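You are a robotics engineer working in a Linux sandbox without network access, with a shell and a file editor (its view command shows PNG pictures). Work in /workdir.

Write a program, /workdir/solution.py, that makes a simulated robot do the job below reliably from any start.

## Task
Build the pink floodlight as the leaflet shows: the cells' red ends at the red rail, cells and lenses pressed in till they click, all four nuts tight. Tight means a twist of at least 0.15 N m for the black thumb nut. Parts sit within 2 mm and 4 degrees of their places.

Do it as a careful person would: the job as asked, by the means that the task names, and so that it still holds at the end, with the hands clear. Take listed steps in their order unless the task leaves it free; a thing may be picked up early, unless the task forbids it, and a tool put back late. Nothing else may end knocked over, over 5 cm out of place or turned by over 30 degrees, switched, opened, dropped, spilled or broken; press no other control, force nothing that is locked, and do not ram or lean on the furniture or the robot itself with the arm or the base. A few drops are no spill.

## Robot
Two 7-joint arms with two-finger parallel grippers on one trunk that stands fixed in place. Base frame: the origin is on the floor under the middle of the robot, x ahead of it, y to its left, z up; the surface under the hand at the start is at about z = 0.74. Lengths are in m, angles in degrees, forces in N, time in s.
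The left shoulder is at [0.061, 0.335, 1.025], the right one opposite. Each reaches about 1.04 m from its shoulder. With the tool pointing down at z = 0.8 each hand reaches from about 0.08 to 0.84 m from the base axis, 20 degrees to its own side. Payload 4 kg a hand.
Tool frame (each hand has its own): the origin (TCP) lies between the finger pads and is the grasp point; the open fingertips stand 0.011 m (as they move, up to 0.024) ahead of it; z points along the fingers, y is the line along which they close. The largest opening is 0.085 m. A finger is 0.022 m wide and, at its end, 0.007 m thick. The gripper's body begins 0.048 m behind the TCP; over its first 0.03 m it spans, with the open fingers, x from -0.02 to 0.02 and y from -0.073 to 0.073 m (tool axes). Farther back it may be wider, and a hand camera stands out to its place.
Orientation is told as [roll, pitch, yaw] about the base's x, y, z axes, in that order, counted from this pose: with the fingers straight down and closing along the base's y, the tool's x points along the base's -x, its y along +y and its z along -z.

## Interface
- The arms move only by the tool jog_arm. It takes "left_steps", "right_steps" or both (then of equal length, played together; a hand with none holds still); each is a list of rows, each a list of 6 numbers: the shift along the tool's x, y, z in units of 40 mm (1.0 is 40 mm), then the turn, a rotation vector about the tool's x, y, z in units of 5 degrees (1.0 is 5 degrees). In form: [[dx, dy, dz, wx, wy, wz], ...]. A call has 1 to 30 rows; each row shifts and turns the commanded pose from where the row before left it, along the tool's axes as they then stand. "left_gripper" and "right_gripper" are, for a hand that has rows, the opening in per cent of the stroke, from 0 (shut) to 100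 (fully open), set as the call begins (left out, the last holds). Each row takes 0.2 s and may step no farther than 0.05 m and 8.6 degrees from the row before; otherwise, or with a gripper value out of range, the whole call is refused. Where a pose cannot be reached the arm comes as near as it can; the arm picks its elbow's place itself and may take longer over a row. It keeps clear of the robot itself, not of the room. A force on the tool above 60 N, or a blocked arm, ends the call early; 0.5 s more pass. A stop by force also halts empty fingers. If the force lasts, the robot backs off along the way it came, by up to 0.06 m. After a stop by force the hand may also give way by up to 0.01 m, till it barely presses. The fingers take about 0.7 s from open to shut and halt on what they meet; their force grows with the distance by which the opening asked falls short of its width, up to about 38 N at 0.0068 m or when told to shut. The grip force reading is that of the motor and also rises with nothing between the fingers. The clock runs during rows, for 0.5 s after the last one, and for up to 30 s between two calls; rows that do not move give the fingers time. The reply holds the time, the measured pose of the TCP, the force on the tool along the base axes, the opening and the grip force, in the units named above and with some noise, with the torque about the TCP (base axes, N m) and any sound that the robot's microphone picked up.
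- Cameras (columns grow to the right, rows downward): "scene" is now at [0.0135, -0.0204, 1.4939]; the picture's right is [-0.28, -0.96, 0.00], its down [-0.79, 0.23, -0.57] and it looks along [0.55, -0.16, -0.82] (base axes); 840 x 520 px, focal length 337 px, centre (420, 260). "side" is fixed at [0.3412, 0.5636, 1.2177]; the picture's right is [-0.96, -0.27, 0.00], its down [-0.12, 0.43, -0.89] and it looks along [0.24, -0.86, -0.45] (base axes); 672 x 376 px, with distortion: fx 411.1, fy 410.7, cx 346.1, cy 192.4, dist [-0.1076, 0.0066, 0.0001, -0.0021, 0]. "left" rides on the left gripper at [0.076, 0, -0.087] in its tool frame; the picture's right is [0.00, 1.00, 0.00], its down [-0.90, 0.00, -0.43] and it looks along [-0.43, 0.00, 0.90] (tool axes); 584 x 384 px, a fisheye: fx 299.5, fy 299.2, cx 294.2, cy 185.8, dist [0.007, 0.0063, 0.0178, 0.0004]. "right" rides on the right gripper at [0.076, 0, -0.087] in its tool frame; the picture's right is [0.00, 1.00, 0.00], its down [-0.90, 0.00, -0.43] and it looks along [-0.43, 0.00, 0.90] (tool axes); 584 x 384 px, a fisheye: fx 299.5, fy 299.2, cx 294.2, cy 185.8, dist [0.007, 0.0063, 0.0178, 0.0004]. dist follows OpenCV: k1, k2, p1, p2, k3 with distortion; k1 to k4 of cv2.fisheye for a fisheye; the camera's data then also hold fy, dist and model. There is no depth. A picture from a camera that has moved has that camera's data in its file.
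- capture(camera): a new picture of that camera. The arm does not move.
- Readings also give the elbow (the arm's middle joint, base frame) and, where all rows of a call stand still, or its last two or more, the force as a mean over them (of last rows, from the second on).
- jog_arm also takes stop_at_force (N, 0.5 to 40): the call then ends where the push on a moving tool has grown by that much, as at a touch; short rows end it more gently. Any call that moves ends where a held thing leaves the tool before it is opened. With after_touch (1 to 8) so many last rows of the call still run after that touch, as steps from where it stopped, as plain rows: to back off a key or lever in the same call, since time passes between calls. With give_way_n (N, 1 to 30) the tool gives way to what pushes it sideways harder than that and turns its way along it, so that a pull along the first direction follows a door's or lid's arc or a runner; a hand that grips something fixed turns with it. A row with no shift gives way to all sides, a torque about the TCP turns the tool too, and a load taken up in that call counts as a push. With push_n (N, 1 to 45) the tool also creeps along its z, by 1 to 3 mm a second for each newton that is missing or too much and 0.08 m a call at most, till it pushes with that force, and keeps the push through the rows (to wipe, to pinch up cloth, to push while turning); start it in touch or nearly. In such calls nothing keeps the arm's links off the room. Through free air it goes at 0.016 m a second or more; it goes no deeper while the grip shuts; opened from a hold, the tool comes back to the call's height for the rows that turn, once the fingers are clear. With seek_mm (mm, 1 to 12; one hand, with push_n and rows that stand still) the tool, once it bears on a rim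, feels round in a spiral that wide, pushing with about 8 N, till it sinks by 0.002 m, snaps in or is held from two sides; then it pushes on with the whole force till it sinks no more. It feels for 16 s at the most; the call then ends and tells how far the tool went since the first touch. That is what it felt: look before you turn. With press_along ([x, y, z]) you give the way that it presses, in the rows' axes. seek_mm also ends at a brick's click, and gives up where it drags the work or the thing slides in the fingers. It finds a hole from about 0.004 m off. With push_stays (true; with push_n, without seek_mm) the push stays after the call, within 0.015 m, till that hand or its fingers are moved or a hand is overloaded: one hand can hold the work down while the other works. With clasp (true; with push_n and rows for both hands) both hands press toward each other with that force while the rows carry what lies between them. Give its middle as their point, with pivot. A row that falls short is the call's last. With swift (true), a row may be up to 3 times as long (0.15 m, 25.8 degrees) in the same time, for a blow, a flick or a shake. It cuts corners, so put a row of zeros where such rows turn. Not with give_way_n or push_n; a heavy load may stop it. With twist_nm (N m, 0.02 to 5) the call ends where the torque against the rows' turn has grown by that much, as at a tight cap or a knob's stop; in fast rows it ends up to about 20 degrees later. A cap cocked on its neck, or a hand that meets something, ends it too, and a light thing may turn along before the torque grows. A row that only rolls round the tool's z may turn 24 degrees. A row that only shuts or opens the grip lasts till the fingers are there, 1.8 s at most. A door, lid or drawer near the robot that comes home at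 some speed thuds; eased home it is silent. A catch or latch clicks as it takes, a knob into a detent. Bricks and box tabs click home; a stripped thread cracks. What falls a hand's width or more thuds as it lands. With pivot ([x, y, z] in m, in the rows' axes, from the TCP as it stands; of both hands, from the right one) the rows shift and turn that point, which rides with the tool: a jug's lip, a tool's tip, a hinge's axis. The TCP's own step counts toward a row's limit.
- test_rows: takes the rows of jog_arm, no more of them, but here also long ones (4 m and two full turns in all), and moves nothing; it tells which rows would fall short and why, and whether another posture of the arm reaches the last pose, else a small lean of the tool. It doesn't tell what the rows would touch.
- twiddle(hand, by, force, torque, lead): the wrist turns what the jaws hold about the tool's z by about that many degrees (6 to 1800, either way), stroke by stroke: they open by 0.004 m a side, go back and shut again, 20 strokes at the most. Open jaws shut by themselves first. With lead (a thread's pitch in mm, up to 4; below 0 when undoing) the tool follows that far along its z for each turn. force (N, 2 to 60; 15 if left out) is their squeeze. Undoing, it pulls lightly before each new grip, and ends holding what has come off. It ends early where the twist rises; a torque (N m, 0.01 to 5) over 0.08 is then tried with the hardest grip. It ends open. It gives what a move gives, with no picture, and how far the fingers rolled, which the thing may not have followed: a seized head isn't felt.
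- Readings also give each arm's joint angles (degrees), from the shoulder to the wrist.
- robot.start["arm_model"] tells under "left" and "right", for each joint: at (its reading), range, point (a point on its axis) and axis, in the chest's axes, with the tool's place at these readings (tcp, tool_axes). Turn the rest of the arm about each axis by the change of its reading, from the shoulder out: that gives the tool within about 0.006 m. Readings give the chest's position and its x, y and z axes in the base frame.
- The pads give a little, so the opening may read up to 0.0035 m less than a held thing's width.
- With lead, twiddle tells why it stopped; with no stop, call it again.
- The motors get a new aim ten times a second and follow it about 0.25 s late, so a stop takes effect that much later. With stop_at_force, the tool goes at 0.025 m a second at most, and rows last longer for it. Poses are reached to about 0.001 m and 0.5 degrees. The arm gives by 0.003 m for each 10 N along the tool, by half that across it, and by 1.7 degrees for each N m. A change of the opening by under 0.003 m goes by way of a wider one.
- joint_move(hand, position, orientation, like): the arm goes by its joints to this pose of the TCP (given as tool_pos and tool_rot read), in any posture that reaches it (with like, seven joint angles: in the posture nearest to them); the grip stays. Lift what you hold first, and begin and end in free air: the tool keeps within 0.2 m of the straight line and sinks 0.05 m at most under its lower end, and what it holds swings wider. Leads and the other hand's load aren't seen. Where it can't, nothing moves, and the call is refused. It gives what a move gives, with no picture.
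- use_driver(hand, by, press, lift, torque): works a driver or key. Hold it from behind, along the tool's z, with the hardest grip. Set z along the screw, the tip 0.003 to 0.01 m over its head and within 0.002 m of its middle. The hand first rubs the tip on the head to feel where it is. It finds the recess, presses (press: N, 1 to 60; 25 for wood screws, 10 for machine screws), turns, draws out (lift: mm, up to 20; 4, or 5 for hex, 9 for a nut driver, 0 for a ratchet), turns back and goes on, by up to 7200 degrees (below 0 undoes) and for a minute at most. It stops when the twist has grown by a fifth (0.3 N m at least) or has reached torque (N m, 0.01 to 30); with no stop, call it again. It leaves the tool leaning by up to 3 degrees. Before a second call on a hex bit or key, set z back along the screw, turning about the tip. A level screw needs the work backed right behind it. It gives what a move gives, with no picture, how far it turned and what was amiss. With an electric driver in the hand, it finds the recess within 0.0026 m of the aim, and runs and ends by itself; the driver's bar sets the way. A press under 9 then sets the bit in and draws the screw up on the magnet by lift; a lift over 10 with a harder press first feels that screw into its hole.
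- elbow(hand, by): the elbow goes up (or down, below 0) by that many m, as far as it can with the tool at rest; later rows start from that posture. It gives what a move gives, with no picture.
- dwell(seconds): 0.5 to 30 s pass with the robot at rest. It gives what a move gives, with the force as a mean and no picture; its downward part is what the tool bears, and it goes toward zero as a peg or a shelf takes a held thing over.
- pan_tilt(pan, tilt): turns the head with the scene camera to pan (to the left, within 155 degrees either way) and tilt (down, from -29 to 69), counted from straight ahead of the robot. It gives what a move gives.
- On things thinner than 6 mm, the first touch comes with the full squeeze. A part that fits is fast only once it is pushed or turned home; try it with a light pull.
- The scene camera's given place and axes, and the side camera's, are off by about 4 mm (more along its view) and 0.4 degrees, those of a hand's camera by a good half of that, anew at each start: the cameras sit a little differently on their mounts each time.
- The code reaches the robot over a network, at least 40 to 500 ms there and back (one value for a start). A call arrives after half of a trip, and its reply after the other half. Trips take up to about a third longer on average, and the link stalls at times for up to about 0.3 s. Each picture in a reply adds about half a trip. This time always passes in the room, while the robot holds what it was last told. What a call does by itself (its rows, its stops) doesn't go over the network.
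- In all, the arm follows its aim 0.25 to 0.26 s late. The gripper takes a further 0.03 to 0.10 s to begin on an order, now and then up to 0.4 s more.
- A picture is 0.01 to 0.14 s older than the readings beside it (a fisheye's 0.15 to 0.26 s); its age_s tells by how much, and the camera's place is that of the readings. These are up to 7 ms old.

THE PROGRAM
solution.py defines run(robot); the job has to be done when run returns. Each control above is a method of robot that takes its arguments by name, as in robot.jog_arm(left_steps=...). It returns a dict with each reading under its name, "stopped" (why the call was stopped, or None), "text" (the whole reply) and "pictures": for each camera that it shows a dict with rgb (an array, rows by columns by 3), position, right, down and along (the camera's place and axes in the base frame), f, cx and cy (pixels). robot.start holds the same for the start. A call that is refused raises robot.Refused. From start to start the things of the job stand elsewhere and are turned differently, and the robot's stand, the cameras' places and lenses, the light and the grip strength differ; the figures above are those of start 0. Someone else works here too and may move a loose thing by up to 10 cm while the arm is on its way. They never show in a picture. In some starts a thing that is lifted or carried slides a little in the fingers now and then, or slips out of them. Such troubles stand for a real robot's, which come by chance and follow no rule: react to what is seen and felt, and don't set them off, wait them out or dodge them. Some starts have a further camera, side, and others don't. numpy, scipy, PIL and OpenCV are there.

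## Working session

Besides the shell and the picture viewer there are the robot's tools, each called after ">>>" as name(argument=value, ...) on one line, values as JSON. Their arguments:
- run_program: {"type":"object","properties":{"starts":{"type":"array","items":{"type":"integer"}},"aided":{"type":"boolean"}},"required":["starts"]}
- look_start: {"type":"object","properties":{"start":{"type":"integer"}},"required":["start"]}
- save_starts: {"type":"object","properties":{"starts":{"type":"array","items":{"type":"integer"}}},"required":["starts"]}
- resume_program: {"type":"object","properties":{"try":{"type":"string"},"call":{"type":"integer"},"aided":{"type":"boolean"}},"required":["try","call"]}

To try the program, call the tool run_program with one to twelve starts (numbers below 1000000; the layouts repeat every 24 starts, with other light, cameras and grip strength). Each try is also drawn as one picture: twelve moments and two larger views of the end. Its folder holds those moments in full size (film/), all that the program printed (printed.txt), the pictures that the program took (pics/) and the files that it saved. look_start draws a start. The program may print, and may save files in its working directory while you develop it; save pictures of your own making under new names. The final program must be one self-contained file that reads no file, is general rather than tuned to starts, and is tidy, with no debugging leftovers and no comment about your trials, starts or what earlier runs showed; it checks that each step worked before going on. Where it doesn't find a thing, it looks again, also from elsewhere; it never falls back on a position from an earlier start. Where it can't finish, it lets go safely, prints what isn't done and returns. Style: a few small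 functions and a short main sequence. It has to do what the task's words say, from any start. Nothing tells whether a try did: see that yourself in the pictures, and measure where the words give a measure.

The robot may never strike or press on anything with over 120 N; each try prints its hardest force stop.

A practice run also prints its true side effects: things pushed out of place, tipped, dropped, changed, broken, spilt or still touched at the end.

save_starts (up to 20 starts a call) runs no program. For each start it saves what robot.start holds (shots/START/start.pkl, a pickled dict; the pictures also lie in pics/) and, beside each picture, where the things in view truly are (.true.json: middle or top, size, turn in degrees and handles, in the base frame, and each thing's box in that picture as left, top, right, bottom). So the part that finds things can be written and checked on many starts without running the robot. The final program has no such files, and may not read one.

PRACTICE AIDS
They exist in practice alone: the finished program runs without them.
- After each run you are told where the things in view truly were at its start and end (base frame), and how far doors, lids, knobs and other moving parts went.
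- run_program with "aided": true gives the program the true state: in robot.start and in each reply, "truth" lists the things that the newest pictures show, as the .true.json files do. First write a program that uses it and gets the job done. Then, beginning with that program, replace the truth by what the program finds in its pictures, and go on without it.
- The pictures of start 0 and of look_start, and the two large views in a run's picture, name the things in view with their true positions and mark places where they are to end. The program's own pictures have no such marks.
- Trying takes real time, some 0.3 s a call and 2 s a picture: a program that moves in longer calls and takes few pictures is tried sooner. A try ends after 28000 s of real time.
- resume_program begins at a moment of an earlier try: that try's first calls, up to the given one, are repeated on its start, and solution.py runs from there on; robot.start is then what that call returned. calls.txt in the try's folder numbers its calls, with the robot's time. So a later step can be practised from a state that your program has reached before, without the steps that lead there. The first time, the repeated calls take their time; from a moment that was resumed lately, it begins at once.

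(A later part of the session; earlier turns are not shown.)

```bash
cd /workdir && mkdir -p dev v && cat > dev/lst.py <<'E'
import json,glob,pickle,collections
for s in range(24):
    d=pickle.load(open(f'shots/{s}/start.pkl','rb'))
    things={}
    for f in glob.glob(f'shots/{s}/pics/*.true.json'):
        for t in json.load(open(f))['things']:
            things[(t['name'],tuple(t['centre']))]=t
    print('---',s,list(d['pictures']),d['left_tool_pos'],d['right_tool_pos'],d['head pan, tilt'],d['chest position'],dict(collections.Counter(k[0] for k in things)))
    for k,t in things.items():
        if k[0] not in('lamp lens','black thumb nut'): print('  ',t['name'],t['centre'],t['size'],t['yaw'],t['tilt'],t['foot_top_z'], [kk for kk in t if kk not in('name','centre','size','yaw','tilt','foot_top_z','box')])
E
python3 dev/lst.py
```

```text
--- 0 ['scene', 'right', 'left', 'side'] [0.4476, 0.1052, 1.0874] [0.5556, -0.4532, 1.0107] [-16.4, 55.4] [-0.0001, 0.0001, 1.025] {'floodlight case': 1, 'lamp board': 1, 'pink filter': 1, 'front frame': 1, 'lithium cell': 3, 'lamp lens': 6, 'black thumb nut': 3}
   floodlight case [0.683, -0.193, 0.775] [0.188, 0.112, 0.07] -90.0 0 [0.74, 0.81] []
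   lamp board [0.528, -0.495, 0.748] [0.135, 0.095, 0.017] 178.0 0 [0.74, 0.757] []
   pink filter [0.72, -0.426, 0.746] [0.143, 0.103, 0.012] -92.0 0 [0.74, 0.752] []
   front frame [0.711, 0.03, 0.751] [0.196, 0.112, 0.022] -86.0 0 [0.74, 0.762] []
   lithium cell [0.483, 0.124, 0.749] [0.018, 0.065, 0.018] -128.0 0 [0.74, 0.758] []
   lithium cell [0.582, 0.067, 0.759] [0.018, 0.065, 0.018] 91.0 0 [0.75, 0.768] []
   lithium cell [0.49, 0.013, 0.749] [0.018, 0.065, 0.018] 53.0 0 [0.74, 0.758] []
--- 1 ['scene', 'right', 'left', 'side'] [0.4363, 0.145, 1.0538] [0.5109, -0.185, 0.9911] [2.2, 51.9] [0.0, 0.0, 1.0248] {'floodlight case': 1, 'lamp board': 1, 'pink filter': 1, 'front frame': 1, 'lithium cell': 3, 'lamp lens': 6, 'black thumb nut': 3}
   floodlight case [0.683, -0.052, 0.775] [0.188, 0.112, 0.07] -90.0 0 [0.74, 0.81] []
   lamp board [0.573, -0.309, 0.748] [0.135, 0.095, 0.017] -83.0 0 [0.74, 0.757] []
   pink filter [0.723, -0.277, 0.746] [0.143, 0.103, 0.012] -90.0 0 [0.74, 0.752] []
   front frame [0.701, 0.166, 0.751] [0.196, 0.112, 0.022] -87.0 0 [0.74, 0.762] []
   lithium cell [0.579, 0.334, 0.749] [0.018, 0.065, 0.018] -139.0 0 [0.74, 0.758] []
   lithium cell [0.495, 0.228, 0.749] [0.018, 0.065, 0.018] 46.0 0 [0.74, 0.758] []
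   lithium cell [0.58, 0.147, 0.759] [0.018, 0.065, 0.018] -102.0 0 [0.75, 0.768] []
--- 2 ['scene', 'right', 'left', 'side'] [0.4905, 0.2346, 1.01] [0.4339, -0.1519, 1.051] [-2.4, 49.4] [-0.0, 0.0, 1.0247] {'floodlight case': 1, 'lamp board': 1, 'pink filter': 1, 'front frame': 1, 'lithium cell': 3, 'lamp lens': 6, 'black thumb nut': 3}
   floodlight case [0.721, -0.022, 0.775] [0.188, 0.112, 0.07] -80.0 0 [0.74, 0.81] []
   lamp board [0.571, -0.35, 0.748] [0.135, 0.095, 0.017] -24.0 0 [0.74, 0.757] []
   pink filter [0.753, -0.27, 0.746] [0.143, 0.103, 0.012] -43.0 0 [0.74, 0.752] []
   front frame [0.747, 0.214, 0.751] [0.196, 0.112, 0.022] -83.0 0 [0.74, 0.762] []
   lithium cell [0.523, 0.3, 0.749] [0.018, 0.065, 0.018] -20.0 0 [0.74, 0.758] []
   lithium cell [0.619, 0.234, 0.759] [0.018, 0.065, 0.018] 90.0 0 [0.75, 0.768] []
   lithium cell [0.619, 0.192, 0.759] [0.018, 0.065, 0.018] -90.0 0 [0.75, 0.768] []
--- 3 ['scene', 'right', 'left', 'side'] [0.4422, 0.1263, 1.0858] [0.4765, -0.2615, 1.083] [-17.1, 42.2] [0.0001, -0.0001, 1.0248] {'floodlight case': 1, 'lamp board': 1, 'pink filter': 1, 'front frame': 1, 'lithium cell': 3, 'lamp lens': 6, 'black thumb nut': 3}
   floodlight case [0.719, -0.158, 0.775] [0.188, 0.112, 0.07] -90.0 0 [0.74, 0.81] []
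   lamp board [0.572, -0.446, 0.748] [0.135, 0.095, 0.017] 99.0 0 [0.74, 0.757] []
   pink filter [0.769, -0.39, 0.746] [0.143, 0.103, 0.012] 142.0 0 [0.74, 0.752] []
   front frame [0.759, 0.067, 0.751] [0.196, 0.112, 0.022] -90.0 0 [0.74, 0.762] []
   lithium cell [0.517, 0.168, 0.749] [0.018, 0.065, 0.018] 174.0 0 [0.74, 0.758] []
   lithium cell [0.622, 0.149, 0.759] [0.018, 0.065, 0.018] 110.0 0 [0.75, 0.768] []
   lithium cell [0.606, 0.054, 0.755] [0.018, 0.065, 0.018] 164.0 15 [0.739, 0.771] []
--- 4 ['scene', 'right', 'left', 'side'] [0.4769, 0.2608, 1.0887] [0.4431, -0.1232, 1.0444] [-1.7, 48.7] [-0.0001, 0.0, 1.0247] {'floodlight case': 1, 'lamp board': 1, 'pink filter': 1, 'front frame': 1, 'lithium cell': 3, 'lamp lens': 6, 'black thumb nut': 3}
   floodlight case [0.754, 0.019, 0.775] [0.188, 0.112, 0.07] -90.0 0 [0.74, 0.81] []
   lamp board [0.616, -0.322, 0.748] [0.135, 0.095, 0.017] 116.0 0 [0.74, 0.757] []
   pink filter [0.794, -0.206, 0.746] [0.143, 0.103, 0.012] -90.0 0 [0.74, 0.752] []
   front frame [0.781, 0.237, 0.751] [0.196, 0.112, 0.022] -84.0 0 [0.74, 0.762] []
   lithium cell [0.562, 0.338, 0.749] [0.018, 0.065, 0.018] -126.0 113 [0.737, 0.761] []
   lithium cell [0.543, 0.244, 0.749] [0.018, 0.065, 0.018] -176.0 0 [0.74, 0.758] []
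   lithium cell [0.656, 0.272, 0.759] [0.018, 0.065, 0.018] -70.0 0 [0.75, 0.768] []
--- 5 ['scene', 'right', 'left', 'side'] [0.5191, 0.1607, 0.997] [0.4909, -0.2337, 1.0092] [-11.0, 40.3] [0.0001, 0.0, 1.025] {'floodlight case': 1, 'lamp board': 1, 'pink filter': 1, 'front frame': 1, 'lithium cell': 3, 'lamp lens': 6, 'black thumb nut': 3}
   floodlight case [0.754, -0.123, 0.775] [0.188, 0.112, 0.07] -90.0 0 [0.74, 0.81] []
   lamp board [0.649, -0.348, 0.748] [0.135, 0.095, 0.017] -90.0 0 [0.74, 0.757] []
   pink filter [0.794, -0.348, 0.746] [0.143, 0.103, 0.012] -90.0 0 [0.74, 0.752] []
   front frame [0.794, 0.102, 0.751] [0.196, 0.112, 0.022] -90.0 0 [0.74, 0.762] []
   lithium cell [0.568, 0.185, 0.749] [0.018, 0.065, 0.018] -1.0 0 [0.74, 0.758] []
   lithium cell [0.648, 0.14, 0.759] [0.018, 0.065, 0.018] 84.0 0 [0.75, 0.768] []
   lithium cell [0.565, 0.092, 0.749] [0.018, 0.065, 0.018] -29.0 170 [0.739, 0.76] []
--- 6 ['scene', 'right', 'left', 'side'] [0.5145, 0.1752, 1.011] [0.5056, -0.2, 1.0214] [-5.5, 45.0] [-0.0, 0.0001, 1.025] {'floodlight case': 1, 'lamp board': 1, 'pink filter': 1, 'front frame': 1, 'lithium cell': 3, 'lamp lens': 6, 'black thumb nut': 3}
   floodlight case [0.719, -0.087, 0.775] [0.188, 0.112, 0.07] -90.0 0 [0.74, 0.81] []
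   lamp board [0.579, -0.349, 0.748] [0.135, 0.095, 0.017] -93.0 0 [0.74, 0.757] []
   pink filter [0.761, -0.322, 0.746] [0.143, 0.103, 0.012] -87.0 0 [0.74, 0.752] []
   front frame [0.764, 0.182, 0.751] [0.196, 0.112, 0.022] -103.0 0 [0.74, 0.762] []
   lithium cell [0.53, 0.233, 0.749] [0.018, 0.065, 0.018] 158.0 0 [0.74, 0.758] []
   lithium cell [0.619, 0.163, 0.759] [0.018, 0.065, 0.018] 90.0 0 [0.75, 0.768] []
   lithium cell [0.619, 0.121, 0.759] [0.018, 0.065, 0.018] -90.0 0 [0.75, 0.768] []
--- 7 ['scene', 'right', 'left', 'side'] [0.4291, 0.1657, 1.0773] [0.5129, -0.1799, 1.0473] [-9.1, 52.5] [0.0001, -0.0001, 1.0248] {'floodlight case': 1, 'lamp board': 1, 'pink filter': 1, 'front frame': 1, 'lithium cell': 3, 'lamp lens': 6, 'black thumb nut': 3}
   floodlight case [0.683, -0.052, 0.775] [0.188, 0.112, 0.07] -90.0 0 [0.74, 0.81] []
   lamp board [0.546, -0.37, 0.748] [0.135, 0.095, 0.017] 24.0 0 [0.74, 0.757] []
   pink filter [0.723, -0.277, 0.746] [0.143, 0.103, 0.012] -90.0 0 [0.74, 0.752] []
   front frame [0.727, 0.168, 0.751] [0.196, 0.112, 0.022] -85.0 0 [0.74, 0.762] []
   lithium cell [0.566, 0.283, 0.755] [0.018, 0.065, 0.018] -159.0 12 [0.739, 0.771] []
   lithium cell [0.483, 0.233, 0.749] [0.018, 0.065, 0.018] 43.0 0 [0.74, 0.758] []
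   lithium cell [0.579, 0.16, 0.759] [0.018, 0.065, 0.018] -83.0 0 [0.75, 0.768] []
--- 8 ['scene', 'right', 'left', 'side'] [0.4477, 0.1049, 1.069] [0.4623, -0.2861, 1.0691] [-9.6, 51.4] [0.0001, -0.0001, 1.0249] {'floodlight case': 1, 'lamp board': 1, 'pink filter': 1, 'front frame': 1, 'lithium cell': 3, 'lamp lens': 6, 'black thumb nut': 3}
   floodlight case [0.683, -0.123, 0.775] [0.188, 0.112, 0.07] -90.0 0 [0.74, 0.81] []
   lamp board [0.569, -0.343, 0.748] [0.135, 0.095, 0.017] -111.0 0 [0.74, 0.757] []
   pink filter [0.732, -0.358, 0.746] [0.143, 0.103, 0.012] -105.0 0 [0.74, 0.752] []
   front frame [0.722, 0.13, 0.751] [0.196, 0.112, 0.022] -92.0 0 [0.74, 0.762] []
   lithium cell [0.511, 0.243, 0.749] [0.018, 0.065, 0.018] 133.0 0 [0.74, 0.758] []
   lithium cell [0.593, 0.13, 0.759] [0.018, 0.065, 0.018] 89.0 0 [0.75, 0.768] []
   lithium cell [0.505, 0.05, 0.749] [0.018, 0.065, 0.018] 34.0 0 [0.74, 0.758] []
--- 9 ['scene', 'right', 'left', 'side'] [0.4344, 0.1508, 1.0705] [0.4232, -0.1803, 1.0769] [0.0, 50.4] [-0.0, 0.0, 1.0248] {'floodlight case': 1, 'lamp board': 1, 'pink filter': 1, 'front frame': 1, 'lithium cell': 3, 'lamp lens': 6, 'black thumb nut': 3}
   floodlight case [0.683, -0.048, 0.775] [0.188, 0.112, 0.07] -95.0 0 [0.74, 0.81] []
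   lamp board [0.567, -0.369, 0.748] [0.135, 0.095, 0.017] 157.0 0 [0.74, 0.757] []
   pink filter [0.723, -0.277, 0.746] [0.143, 0.103, 0.012] -90.0 0 [0.74, 0.752] []
   front frame [0.743, 0.216, 0.751] [0.196, 0.112, 0.022] -93.0 0 [0.74, 0.762] []
   lithium cell [0.472, 0.289, 0.749] [0.018, 0.065, 0.018] -15.0 0 [0.74, 0.758] []
   lithium cell [0.476, 0.101, 0.749] [0.018, 0.065, 0.018] -91.0 0 [0.74, 0.758] []
   lithium cell [0.589, 0.175, 0.759] [0.018, 0.065, 0.018] -95.0 0 [0.75, 0.768] []
--- 10 ['scene', 'right', 'left', 'side'] [0.4547, 0.0684, 1.0497] [0.4856, -0.2437, 1.0728] [-10.8, 49.6] [0.0001, 0.0001, 1.0247] {'floodlight case': 1, 'lamp board': 1, 'pink filter': 1, 'front frame': 1, 'lithium cell': 3, 'lamp lens': 6, 'black thumb nut': 3}
   floodlight case [0.719, -0.158, 0.775] [0.188, 0.112, 0.07] -90.0 0 [0.74, 0.81] []
   lamp board [0.588, -0.477, 0.748] [0.135, 0.095, 0.017] -101.0 0 [0.74, 0.757] []
   pink filter [0.759, -0.383, 0.746] [0.143, 0.103, 0.012] -90.0 0 [0.74, 0.752] []
   front frame [0.749, 0.079, 0.751] [0.196, 0.112, 0.022] -72.0 0 [0.74, 0.762] []
   lithium cell [0.622, 0.242, 0.749] [0.018, 0.065, 0.018] -30.0 0 [0.74, 0.758] []
   lithium cell [0.512, 0.052, 0.749] [0.018, 0.065, 0.018] 77.0 0 [0.74, 0.758] []
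   lithium cell [0.625, 0.054, 0.759] [0.018, 0.065, 0.018] -84.0 0 [0.75, 0.768] []
--- 11 ['scene', 'right', 'left', 'side'] [0.4787, 0.2577, 1.08] [0.5237, -0.1451, 1.0306] [0.9, 51.0] [0.0002, 0.0, 1.0246] {'floodlight case': 1, 'lamp board': 1, 'pink filter': 1, 'front frame': 1, 'lithium cell': 3, 'lamp lens': 6, 'black thumb nut': 3}
   floodlight case [0.683, 0.019, 0.775] [0.188, 0.112, 0.07] -90.0 0 [0.74, 0.81] []
   lamp board [0.547, -0.298, 0.748] [0.135, 0.095, 0.017] 42.0 0 [0.74, 0.757] []
   pink filter [0.723, -0.206, 0.746] [0.143, 0.103, 0.012] -90.0 0 [0.74, 0.752] []
   front frame [0.723, 0.244, 0.751] [0.196, 0.112, 0.022] -90.0 0 [0.74, 0.762] []
   lithium cell [0.614, 0.375, 0.749] [0.018, 0.065, 0.018] 26.0 166 [0.738, 0.76] []
   lithium cell [0.483, 0.304, 0.749] [0.018, 0.065, 0.018] 117.0 0 [0.74, 0.758] []
   lithium cell [0.499, 0.216, 0.749] [0.018, 0.065, 0.018] -162.0 0 [0.74, 0.758] []
--- 12 ['scene', 'right', 'left', 'side'] [0.5398, 0.0611, 1.0624] [0.512, -0.3621, 1.009] [-8.2, 48.4] [0.0, -0.0001, 1.0248] {'floodlight case': 1, 'lamp board': 1, 'pink filter': 1, 'front frame': 1, 'lithium cell': 3, 'lamp lens': 6, 'black thumb nut': 3}
   floodlight case [0.754, -0.193, 0.775] [0.188, 0.112, 0.07] -90.0 0 [0.74, 0.81] []
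   lamp board [0.644, -0.431, 0.748] [0.135, 0.095, 0.017] -75.0 0 [0.74, 0.757] []
   pink filter [0.795, -0.419, 0.746] [0.143, 0.103, 0.012] -95.0 0 [0.74, 0.752] []
   front frame [0.794, 0.032, 0.751] [0.196, 0.112, 0.022] -90.0 0 [0.74, 0.762] []
   lithium cell [0.57, 0.163, 0.749] [0.018, 0.065, 0.018] -52.0 0 [0.74, 0.758] []
   lithium cell [0.553, -0.003, 0.749] [0.018, 0.065, 0.018] 55.0 0 [0.74, 0.758] []
   lithium cell [0.67, -0.045, 0.749] [0.018, 0.065, 0.018] 56.0 0 [0.74, 0.758] []
--- 13 ['scene', 'right', 'left', 'side'] [0.4751, 0.2633, 1.0783] [0.4235, -0.1793, 1.0858] [-8.4, 52.1] [-0.0001, 0.0001, 1.0247] {'floodlight case': 1, 'lamp board': 1, 'pink filter': 1, 'front frame': 1, 'lithium cell': 3, 'lamp lens': 6, 'black thumb nut': 3}
   floodlight case [0.683, -0.052, 0.775] [0.188, 0.112, 0.07] -90.0 0 [0.74, 0.81] []
   lamp board [0.532, -0.33, 0.748] [0.135, 0.095, 0.017] -42.0 0 [0.74, 0.757] []
   pink filter [0.71, -0.291, 0.746] [0.143, 0.103, 0.012] -89.0 0 [0.74, 0.752] []
   front frame [0.723, 0.173, 0.751] [0.196, 0.112, 0.022] -90.0 0 [0.74, 0.762] []
   lithium cell [0.59, 0.245, 0.759] [0.018, 0.065, 0.018] -87.0 0 [0.75, 0.768] []
   lithium cell [0.522, 0.308, 0.749] [0.018, 0.065, 0.018] -34.0 0 [0.74, 0.758] []
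   lithium cell [0.499, 0.145, 0.749] [0.018, 0.065, 0.018] 23.0 0 [0.74, 0.758] []
--- 14 ['scene', 'right', 'left', 'side'] [0.5219, 0.2521, 1.0317] [0.4949, -0.2245, 1.0343] [0.2, 49.4] [0.0002, -0.0, 1.0245] {'floodlight case': 1, 'lamp board': 1, 'pink filter': 1, 'front frame': 1, 'lithium cell': 3, 'lamp lens': 6, 'black thumb nut': 3}
   floodlight case [0.719, -0.016, 0.775] [0.188, 0.112, 0.07] -90.0 0 [0.74, 0.81] []
   lamp board [0.603, -0.261, 0.748] [0.135, 0.095, 0.017] -92.0 0 [0.74, 0.757] []
   pink filter [0.76, -0.243, 0.746] [0.143, 0.103, 0.012] -91.0 0 [0.74, 0.752] []
   front frame [0.744, 0.216, 0.751] [0.196, 0.112, 0.022] -93.0 0 [0.74, 0.762] []
   lithium cell [0.601, 0.333, 0.749] [0.018, 0.065, 0.018] -37.0 0 [0.74, 0.758] []
   lithium cell [0.521, 0.256, 0.749] [0.018, 0.065, 0.018] 115.0 0 [0.74, 0.758] []
   lithium cell [0.629, 0.171, 0.759] [0.018, 0.065, 0.018] -91.0 0 [0.75, 0.768] []
--- 15 ['scene', 'right', 'left', 'side'] [0.4933, 0.2279, 1.0221] [0.4874, -0.2399, 0.999] [-3.2, 58.8] [-0.0002, 0.0001, 1.0248] {'floodlight case': 1, 'lamp board': 1, 'pink filter': 1, 'front frame': 1, 'lithium cell': 3, 'lamp lens': 6, 'black thumb nut': 3}
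   floodlight case [0.683, -0.052, 0.775] [0.188, 0.112, 0.07] -90.0 0 [0.74, 0.81] []
   lamp board [0.553, -0.3, 0.748] [0.135, 0.095, 0.017] 144.0 0 [0.74, 0.757] []
   pink filter [0.742, -0.289, 0.746] [0.143, 0.103, 0.012] -46.0 0 [0.74, 0.752] []
   front frame [0.732, 0.214, 0.751] [0.196, 0.112, 0.022] -99.0 0 [0.74, 0.762] []
   lithium cell [0.529, 0.265, 0.749] [0.018, 0.065, 0.018] 122.0 0 [0.74, 0.758] []
   lithium cell [0.486, 0.169, 0.749] [0.018, 0.065, 0.018] 104.0 0 [0.74, 0.758] []
   lithium cell [0.593, 0.154, 0.759] [0.018, 0.065, 0.018] -90.0 0 [0.75, 0.768] []
--- 16 ['scene', 'right', 'left', 'side'] [0.5199, 0.1575, 1.0033] [0.5068, -0.2793, 1.0248] [-9.0, 50.9] [-0.0, 0.0002, 1.0248] {'floodlight case': 1, 'lamp board': 1, 'pink filter': 1, 'front frame': 1, 'lithium cell': 3, 'lamp lens': 6, 'black thumb nut': 3}
   floodlight case [0.683, -0.123, 0.775] [0.188, 0.112, 0.07] -90.0 0 [0.74, 0.81] []
   lamp board [0.577, -0.43, 0.748] [0.135, 0.095, 0.017] -43.0 0 [0.74, 0.757] []
   pink filter [0.723, -0.348, 0.746] [0.143, 0.103, 0.012] -90.0 0 [0.74, 0.752] []
   front frame [0.723, 0.123, 0.751] [0.196, 0.112, 0.022] -83.0 0 [0.74, 0.762] []
   lithium cell [0.52, 0.208, 0.749] [0.018, 0.065, 0.018] -53.0 129 [0.737, 0.762] []
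   lithium cell [0.484, 0.091, 0.749] [0.018, 0.065, 0.018] 42.0 0 [0.74, 0.758] []
   lithium cell [0.58, 0.1, 0.759] [0.018, 0.065, 0.018] -96.0 0 [0.75, 0.768] []
--- 17 ['scene', 'right', 'left', 'side'] [0.4897, 0.2359, 1.0291] [0.4356, -0.1474, 1.1005] [-7.3, 52.4] [0.0, 0.0, 1.0249] {'floodlight case': 1, 'lamp board': 1, 'pink filter': 1, 'front frame': 1, 'lithium cell': 3, 'lamp lens': 6, 'black thumb nut': 3}
   floodlight case [0.683, -0.052, 0.775] [0.188, 0.112, 0.07] -90.0 0 [0.74, 0.81] []
   lamp board [0.567, -0.318, 0.748] [0.135, 0.095, 0.017] -84.0 0 [0.74, 0.757] []
   pink filter [0.717, -0.294, 0.746] [0.143, 0.103, 0.012] -86.0 0 [0.74, 0.752] []
   front frame [0.723, 0.173, 0.751] [0.196, 0.112, 0.022] -90.0 0 [0.74, 0.762] []
   lithium cell [0.559, 0.296, 0.749] [0.018, 0.065, 0.018] -161.0 0 [0.74, 0.758] []
   lithium cell [0.486, 0.219, 0.749] [0.018, 0.065, 0.018] 154.0 0 [0.74, 0.758] []
   lithium cell [0.51, 0.117, 0.749] [0.018, 0.065, 0.018] -168.0 0 [0.74, 0.758] []
--- 18 ['scene', 'right', 'left', 'side'] [0.4434, 0.1219, 1.0856] [0.4592, -0.2912, 1.0684] [-14.2, 49.3] [-0.0002, -0.0, 1.0248] {'floodlight case': 1, 'lamp board': 1, 'pink filter': 1, 'front frame': 1, 'lithium cell': 3, 'lamp lens': 6, 'black thumb nut': 3}
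   floodlight case [0.719, -0.158, 0.775] [0.188, 0.112, 0.07] -90.0 0 [0.74, 0.81] []
   lamp board [0.546, -0.436, 0.748] [0.135, 0.095, 0.017] 60.0 0 [0.74, 0.757] []
   pink filter [0.759, -0.383, 0.746] [0.143, 0.103, 0.012] -90.0 0 [0.74, 0.752] []
   front frame [0.759, 0.067, 0.751] [0.196, 0.112, 0.022] -90.0 0 [0.74, 0.762] []
   lithium cell [0.598, 0.19, 0.754] [0.018, 0.065, 0.018] 0.0 10 [0.74, 0.769] []
   lithium cell [0.611, 0.098, 0.759] [0.018, 0.065, 0.018] 93.0 0 [0.75, 0.768] []
   lithium cell [0.555, 0.032, 0.749] [0.018, 0.065, 0.018] 15.0 0 [0.74, 0.758] []
--- 19 ['scene', 'right', 'left', 'side'] [0.5095, 0.189, 1.0371] [0.4932, -0.3463, 1.043] [-17.1, 47.4] [0.0001, -0.0, 1.0247] {'floodlight case': 1, 'lamp board': 1, 'pink filter': 1, 'front frame': 1, 'lithium cell': 3, 'lamp lens': 6, 'black thumb nut': 3}
   floodlight case [0.683, -0.123, 0.775] [0.188, 0.112, 0.07] -90.0 0 [0.74, 0.81] []
   lamp board [0.547, -0.427, 0.748] [0.135, 0.095, 0.017] -79.0 0 [0.74, 0.757] []
   pink filter [0.723, -0.348, 0.746] [0.143, 0.103, 0.012] -90.0 0 [0.74, 0.752] []
   front frame [0.712, 0.11, 0.751] [0.196, 0.112, 0.022] -85.0 0 [0.74, 0.762] []
   lithium cell [0.614, 0.287, 0.749] [0.018, 0.065, 0.018] -120.0 0 [0.74, 0.758] []
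   lithium cell [0.493, 0.064, 0.749] [0.018, 0.065, 0.018] -157.0 0 [0.74, 0.758] []
   lithium cell [0.583, 0.085, 0.759] [0.018, 0.065, 0.018] -90.0 0 [0.75, 0.768] []
--- 20 ['scene', 'right', 'left', 'side'] [0.4226, 0.181, 1.0726] [0.4547, -0.2981, 1.0268] [-4.0, 49.6] [-0.0002, -0.0002, 1.025] {'floodlight case': 1, 'lamp board': 1, 'pink filter': 1, 'front frame': 1, 'lithium cell': 3, 'lamp lens': 6, 'black thumb nut': 3}
   floodlight case [0.719, -0.087, 0.775] [0.188, 0.112, 0.07] -90.0 0 [0.74, 0.81] []
   lamp board [0.603, -0.347, 0.748] [0.135, 0.095, 0.017] -76.0 0 [0.74, 0.757] []
   pink filter [0.767, -0.326, 0.746] [0.143, 0.103, 0.012] -97.0 0 [0.74, 0.752] []
   front frame [0.759, 0.138, 0.751] [0.196, 0.112, 0.022] -90.0 0 [0.74, 0.762] []
   lithium cell [0.624, 0.266, 0.749] [0.018, 0.065, 0.018] -43.0 180 [0.74, 0.758] []
   lithium cell [0.513, 0.185, 0.749] [0.018, 0.065, 0.018] 66.0 0 [0.74, 0.758] []
   lithium cell [0.613, 0.124, 0.759] [0.018, 0.065, 0.018] -91.0 0 [0.75, 0.768] []
--- 21 ['scene', 'right', 'left', 'side'] [0.4082, 0.2123, 1.086] [0.5126, -0.181, 1.0203] [-7.6, 48.7] [0.0, 0.0001, 1.0247] {'floodlight case': 1, 'lamp board': 1, 'pink filter': 1, 'front frame': 1, 'lithium cell': 3, 'lamp lens': 6, 'black thumb nut': 3}
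   floodlight case [0.683, -0.052, 0.775] [0.188, 0.112, 0.07] -90.0 0 [0.74, 0.81] []
   lamp board [0.571, -0.314, 0.748] [0.135, 0.095, 0.017] -88.0 0 [0.74, 0.757] []
   pink filter [0.726, -0.292, 0.746] [0.143, 0.103, 0.012] -95.0 0 [0.74, 0.752] []
   front frame [0.723, 0.173, 0.751] [0.196, 0.112, 0.022] -90.0 0 [0.74, 0.762] []
   lithium cell [0.612, 0.299, 0.749] [0.018, 0.065, 0.018] 104.0 0 [0.74, 0.758] []
   lithium cell [0.486, 0.051, 0.749] [0.018, 0.065, 0.018] -130.0 0 [0.74, 0.758] []
   lithium cell [0.596, 0.159, 0.759] [0.018, 0.065, 0.018] -81.0 0 [0.75, 0.768] []
--- 22 ['scene', 'right', 'left', 'side'] [0.4472, 0.107, 1.0796] [0.5351, -0.3621, 0.9913] [-9.2, 51.5] [-0.0001, 0.0, 1.0247] {'floodlight case': 1, 'lamp board': 1, 'pink filter': 1, 'front frame': 1, 'lithium cell': 3, 'lamp lens': 6, 'black thumb nut': 3}
   floodlight case [0.683, -0.123, 0.775] [0.188, 0.112, 0.07] -90.0 0 [0.74, 0.81] []
   lamp board [0.572, -0.378, 0.748] [0.135, 0.095, 0.017] -90.0 0 [0.74, 0.757] []
   pink filter [0.723, -0.352, 0.746] [0.143, 0.103, 0.012] -90.0 0 [0.74, 0.752] []
   front frame [0.727, 0.095, 0.751] [0.196, 0.112, 0.022] -87.0 0 [0.74, 0.762] []
   lithium cell [0.611, 0.268, 0.749] [0.018, 0.065, 0.018] 160.0 0 [0.74, 0.758] []
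   lithium cell [0.48, 0.167, 0.749] [0.018, 0.065, 0.018] -118.0 0 [0.74, 0.758] []
   lithium cell [0.516, 0.086, 0.754] [0.018, 0.065, 0.018] -80.0 10 [0.74, 0.769] []
--- 23 ['scene', 'right', 'left', 'side'] [0.5291, 0.1242, 1.0023] [0.4898, -0.2361, 1.0066] [-21.5, 42.4] [-0.0, 0.0, 1.0249] {'floodlight case': 1, 'lamp board': 1, 'pink filter': 1, 'front frame': 1, 'lithium cell': 3, 'lamp lens': 6, 'black thumb nut': 3}
   floodlight case [0.683, -0.123, 0.775] [0.188, 0.112, 0.07] -90.0 0 [0.74, 0.81] []
   lamp board [0.517, -0.443, 0.748] [0.135, 0.095, 0.017] 15.0 0 [0.74, 0.757] []
   pink filter [0.718, -0.369, 0.746] [0.143, 0.103, 0.012] -93.0 0 [0.74, 0.752] []
   front frame [0.733, 0.117, 0.751] [0.196, 0.112, 0.022] -95.0 0 [0.74, 0.762] []
   lithium cell [0.634, 0.236, 0.749] [0.018, 0.065, 0.018] 28.0 0 [0.74, 0.758] []
   lithium cell [0.545, 0.162, 0.759] [0.018, 0.065, 0.018] 98.0 0 [0.75, 0.768] []
   lithium cell [0.551, 0.12, 0.759] [0.018, 0.065, 0.018] -82.0 0 [0.75, 0.768] []
```

```bash
cd /workdir && python3 -c "
from PIL import Image
im=Image.open('shots/0/pics/000_scene.png').crop((280,50,580,320)).resize((1500,1350),Image.BICUBIC).save('v/a.png')
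"
```

```text
(no output)
```

View /workdir/v/a.png

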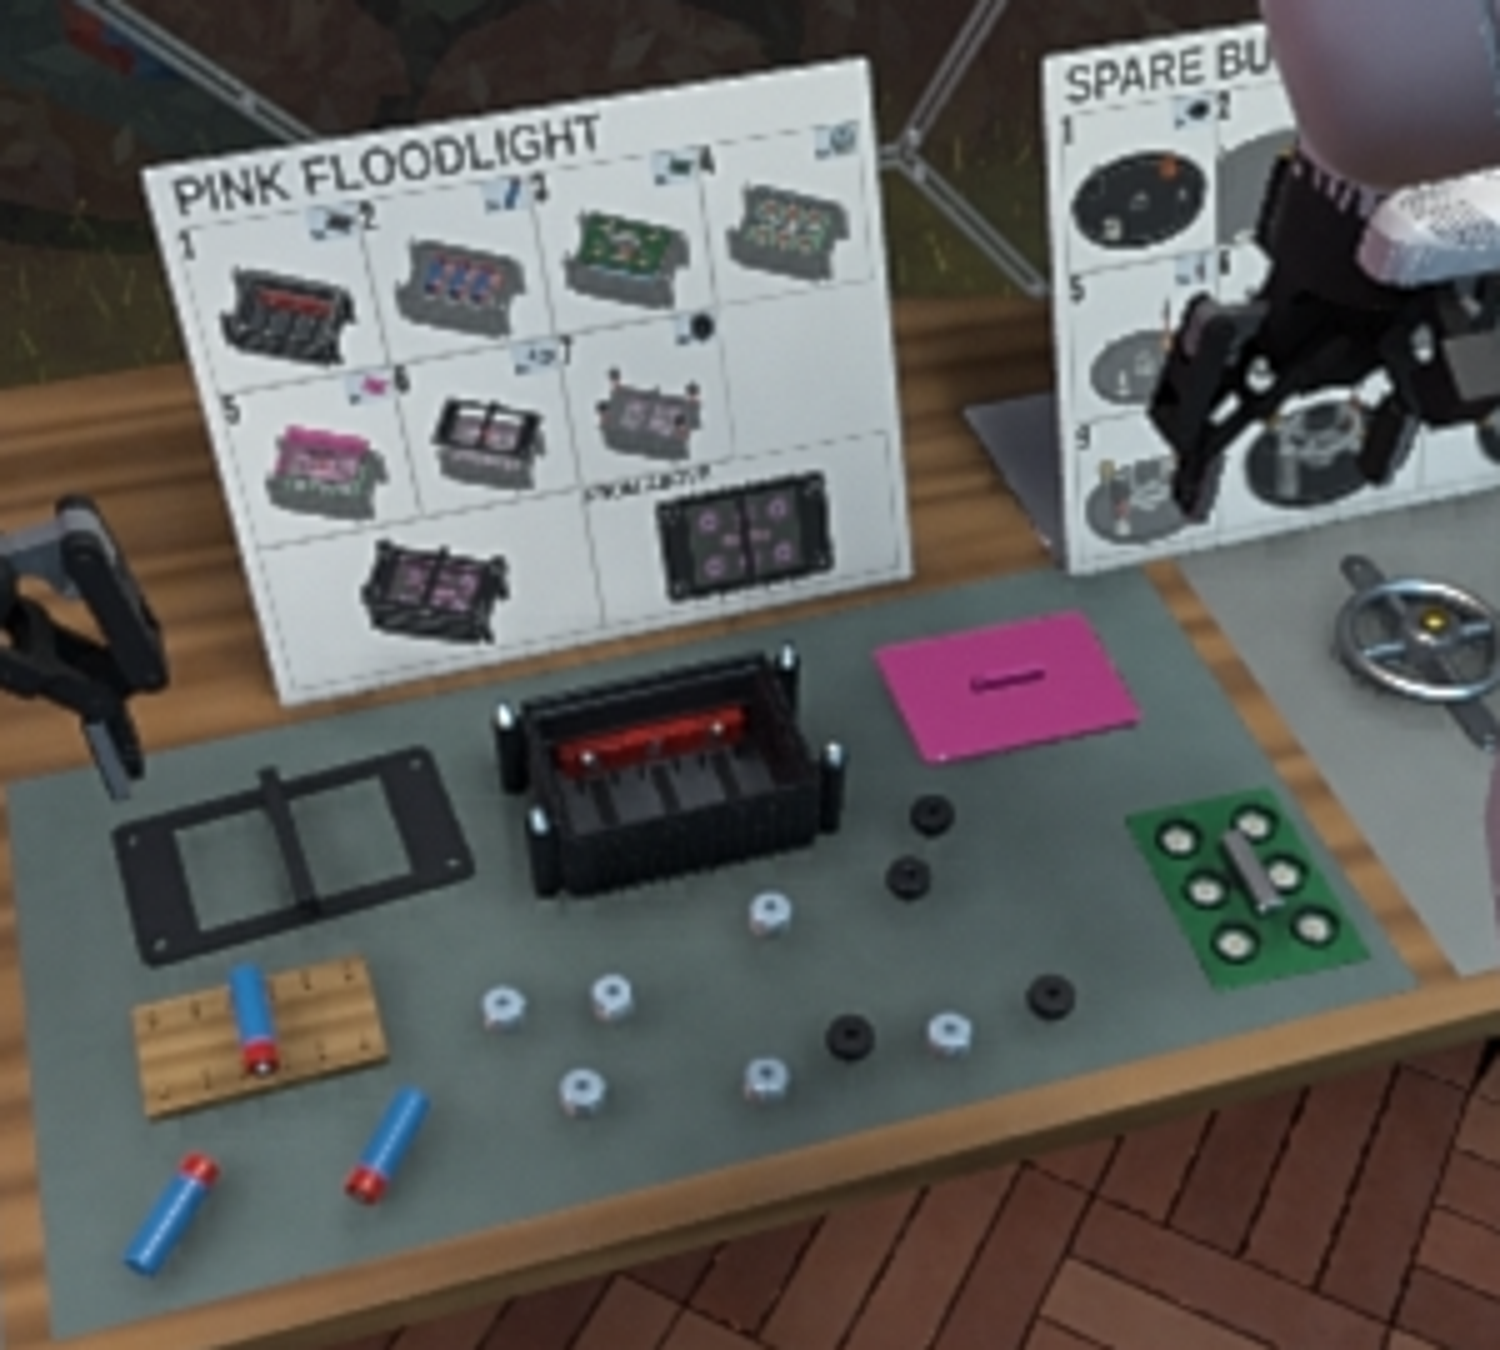

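```bash
cd /workdir && cat > dev/cam.py <<'E'
import numpy as np, cv2
def project(pic, P):
    P=np.asarray(P,float); d=P-np.asarray(pic['position'])
    x=d@np.asarray(pic['right']); y=d@np.asarray(pic['down']); z=d@np.asarray(pic['along'])
    f=pic['f']; fy=pic.get('fy',f); m=pic.get('model')
    if m=='fisheye':
        r=np.hypot(x,y)+1e-12; t=np.arctan2(r,z); k=pic['dist']; t2=t*t
        s=t*(1+t2*(k[0]+t2*(k[1]+t2*(k[2]+t2*k[3]))))/r
        a,b=x*s,y*s
    else:
        a,b=x/z,y/z
        if m=='radial':
            k1,k2,p1,p2,k3=pic['dist']; r2=a*a+b*b; g=1+r2*(k1+r2*(k2+r2*k3))
            a,b=a*g+2*p1*a*b+p2*(r2+2*a*a), b*g+p1*(r2+2*b*b)+2*p2*a*b
    return np.stack([pic['cx']+f*a,pic['cy']+fy*b],-1)
def ortho(pic,x0,x1,y0,y1,z,res):
    xs=np.arange(x1,x0,-res); ys=np.arange(y1,y0,-res)
    X,Y=np.meshgrid(xs,ys,indexing='ij')
    uv=project(pic,np.stack([X,Y,np.full_like(X,z)],-1)).astype(np.float32)
    return cv2.remap(pic['rgb'],uv[...,0],uv[...,1],cv2.INTER_CUBIC)
E
cat > dev/mos.py <<'E'
import pickle,sys,numpy as np
from cam import *
from PIL import Image
for n,rng in enumerate((range(0,12),range(12,24))):
    ims=[]
    for s in rng:
        d=pickle.load(open(f'shots/{s}/start.pkl','rb'))
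        o=ortho(d['pictures']['scene'],0.38,0.98,-0.65,0.5,0.74,0.002)
        cv2.putText(o,str(s),(5,25),0,0.8,(255,255,0),2)
        ims.append(o)
    Image.fromarray(np.vstack([np.hstack(ims[i:i+3]) for i in range(0,12,3)])).save(f'v/m{n}.png')
E
python3 dev/mos.py
```

```text
(no output)
```

View /workdir/v/m0.png

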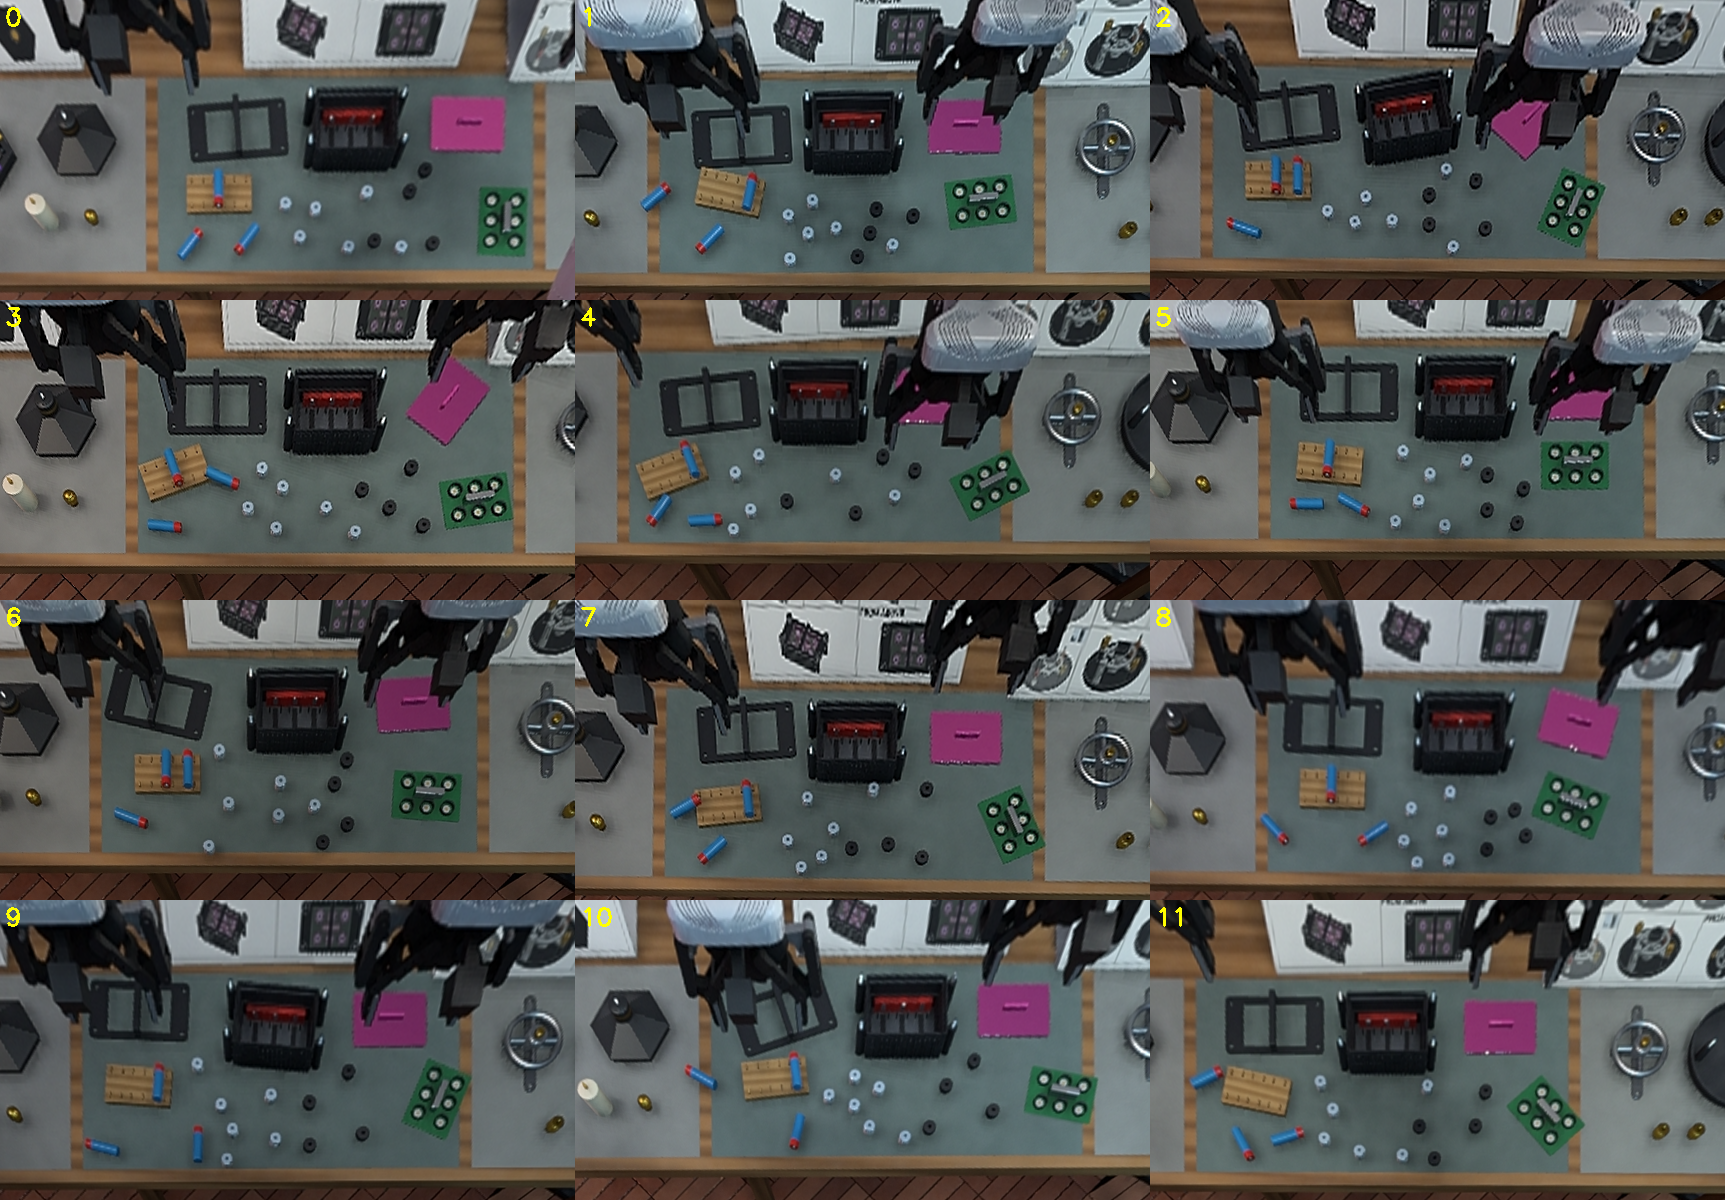

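View /workdir/v/m1.png

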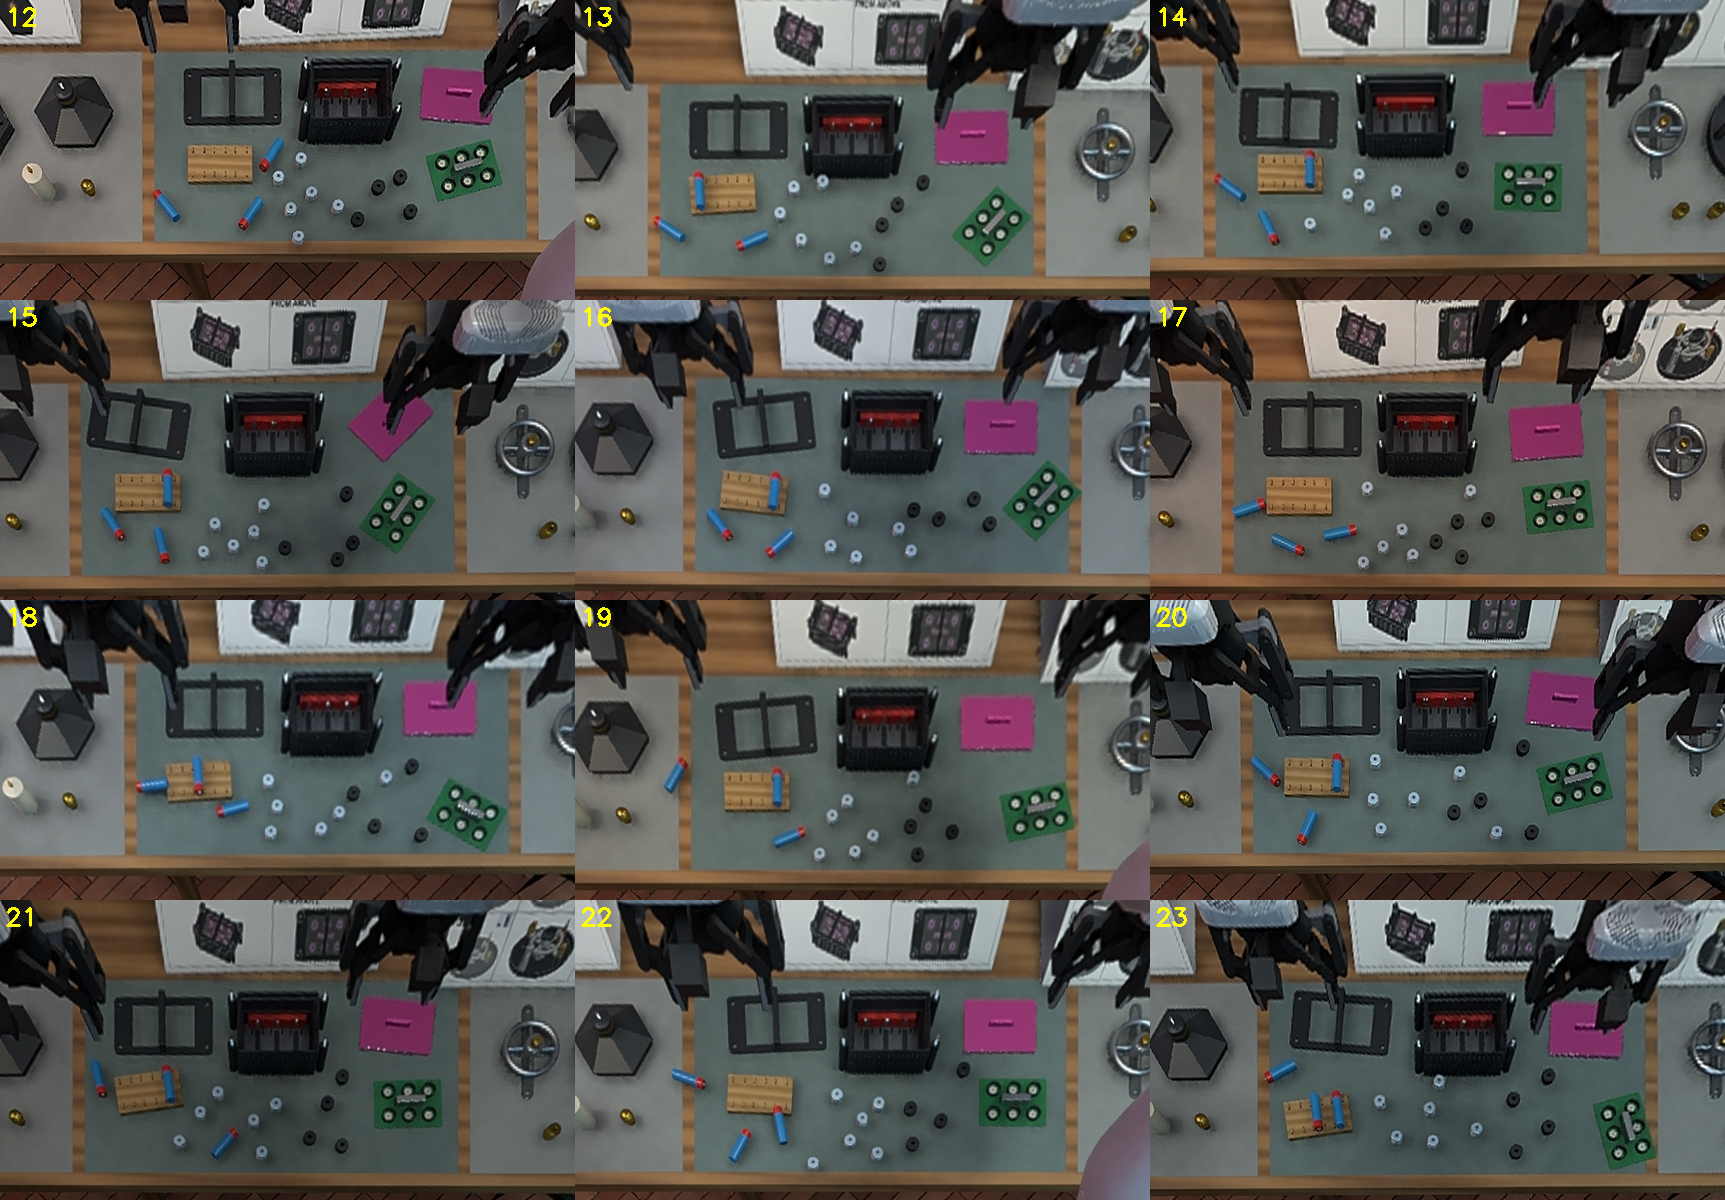

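```bash
cd /workdir && cat > dev/base.py <<'E'
import numpy as np, cv2, pickle, time
from scipy.spatial.transform import Rotation as Rot
DOWN = np.diag([-1.0, 1.0, -1.0])
def rpy(r): return Rot.from_euler('xyz', r, degrees=True).as_matrix() @ DOWN
def down(yaw, pitch=0, roll=0): return rpy([roll, pitch, yaw])
class Arm:
    def __init__(s, robot, name):
        s.robot, s.name = robot, name
        s.take(robot.start)
    def take(s, r):
        s.r = r
        s.p = np.array(r[s.name + '_tool_pos']); s.R = rpy(r[s.name + '_tool_rot'])
        s.f = np.array(r[s.name + '_ft_force']); s.gap = r[s.name + '_finger_gap']
        return r
    def show(s, tag=''):
        r = s.r; n = s.name
        extra = [l for l in r['text'].split('\n') if not l.startswith(('left_', 'right_', 'time', 'chest', 'head'))]
        print(tag, 't', r['time'], n[0], r[n + '_tool_pos'], r[n + '_tool_rot'], 'F', r[n + '_ft_force'], 'M', r[n + '_moment'], 'gap', r[n + '_finger_gap'], r[n + '_grip_force'], 'stop:', r['stopped'], extra)
    def rows(s, way, step=0.04, turn=7.5):
        p, R, out = s.p, s.R, []
        for p1, R1 in way:
            p1 = np.asarray(p1, float); R1 = R if R1 is None else R1
            w = Rot.from_matrix(R.T @ R1).as_rotvec()
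            n = max(1, int(np.ceil(max(np.linalg.norm(p1 - p) / step, np.degrees(np.linalg.norm(w)) / turn))))
            dR = Rot.from_rotvec(w / n).as_matrix()
            for i in range(n):
                out.append([*(R.T @ (p1 - p) / n / 0.04), *(np.degrees(w) / n / 5)]); R = R @ dR
            p = p1
        return [[float(v) for v in r] for r in out]
    def jog(s, rows, grip=None, **kw):
        if grip is not None: kw[s.name + '_gripper'] = float(np.clip(grip / 0.085 * 100, 0, 100))
        for i in range(0, len(rows), 30):
            r = s.take(s.robot.jog_arm(**{s.name + '_steps': rows[i:i + 30]}, **kw))
            if r['stopped']: break
        return r
    def go(s, p, R=None, step=0.04, **kw):
        return s.jog(s.rows([(p, R)], step), **kw)
    def still(s, n=1, **kw):
        return s.jog([[0.0] * 6] * n, **kw)
    def pic(s):
        r = s.take(s.robot.capture(camera=s.name))
        return r['pictures'][s.name]
E
cat > dev/e1.py <<'E'
def run(robot):
    print([m for m in dir(robot) if not m.startswith('_')])
    L, R = Arm(robot, 'left'), Arm(robot, 'right')
    t=time.time()
    r = R.go([0.62, -0.19, 1.0], down(0, -30)); R.show()
    print(r['text']); print(list(r), list(r.get('pictures', {})), time.time()-t)
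    t=time.time(); R.pic(); print(R.r['text'], list(R.r), time.time()-t)
    R.go([0.80, -0.19, 0.99], down(0, -30)); R.show(); R.pic()
    R.go([0.84, -0.12, 0.99], down(0, -30)); R.show(); R.pic()
    R.go([0.84, -0.26, 0.99], down(0, -30)); R.show(); R.pic()
    R.go([0.683, -0.193, 0.90], down(0)); R.show(); R.pic()
    R.go([0.683, -0.193, 0.85], down(0)); R.show(); R.pic()
    R.go([0.74, -0.193, 0.85], down(0)); R.show(); R.pic()
    R.go([0.683, -0.15, 0.85], down(90)); R.show(); R.pic()
    R.go([0.683, -0.23, 0.85], down(-90)); R.show(); R.pic()
    R.go([0.73, -0.426, 0.85], down(0)); R.go([0.73, -0.426, 0.80], down(0)); R.show(); R.pic()
    R.go([0.56, -0.495, 0.80], down(0)); R.show(); R.pic()
    R.go([0.49, -0.289, 0.79], down(0)); R.show(); R.pic()
    R.go([0.49, -0.45, 1.0], down(0))
    L.go([0.73, 0.03, 0.83], down(0)); L.show(); L.pic()
    L.go([0.58, 0.067, 0.82], down(0)); L.show(); L.pic()
E
cat dev/base.py dev/e1.py > solution.py
```

```text
(no output)
```

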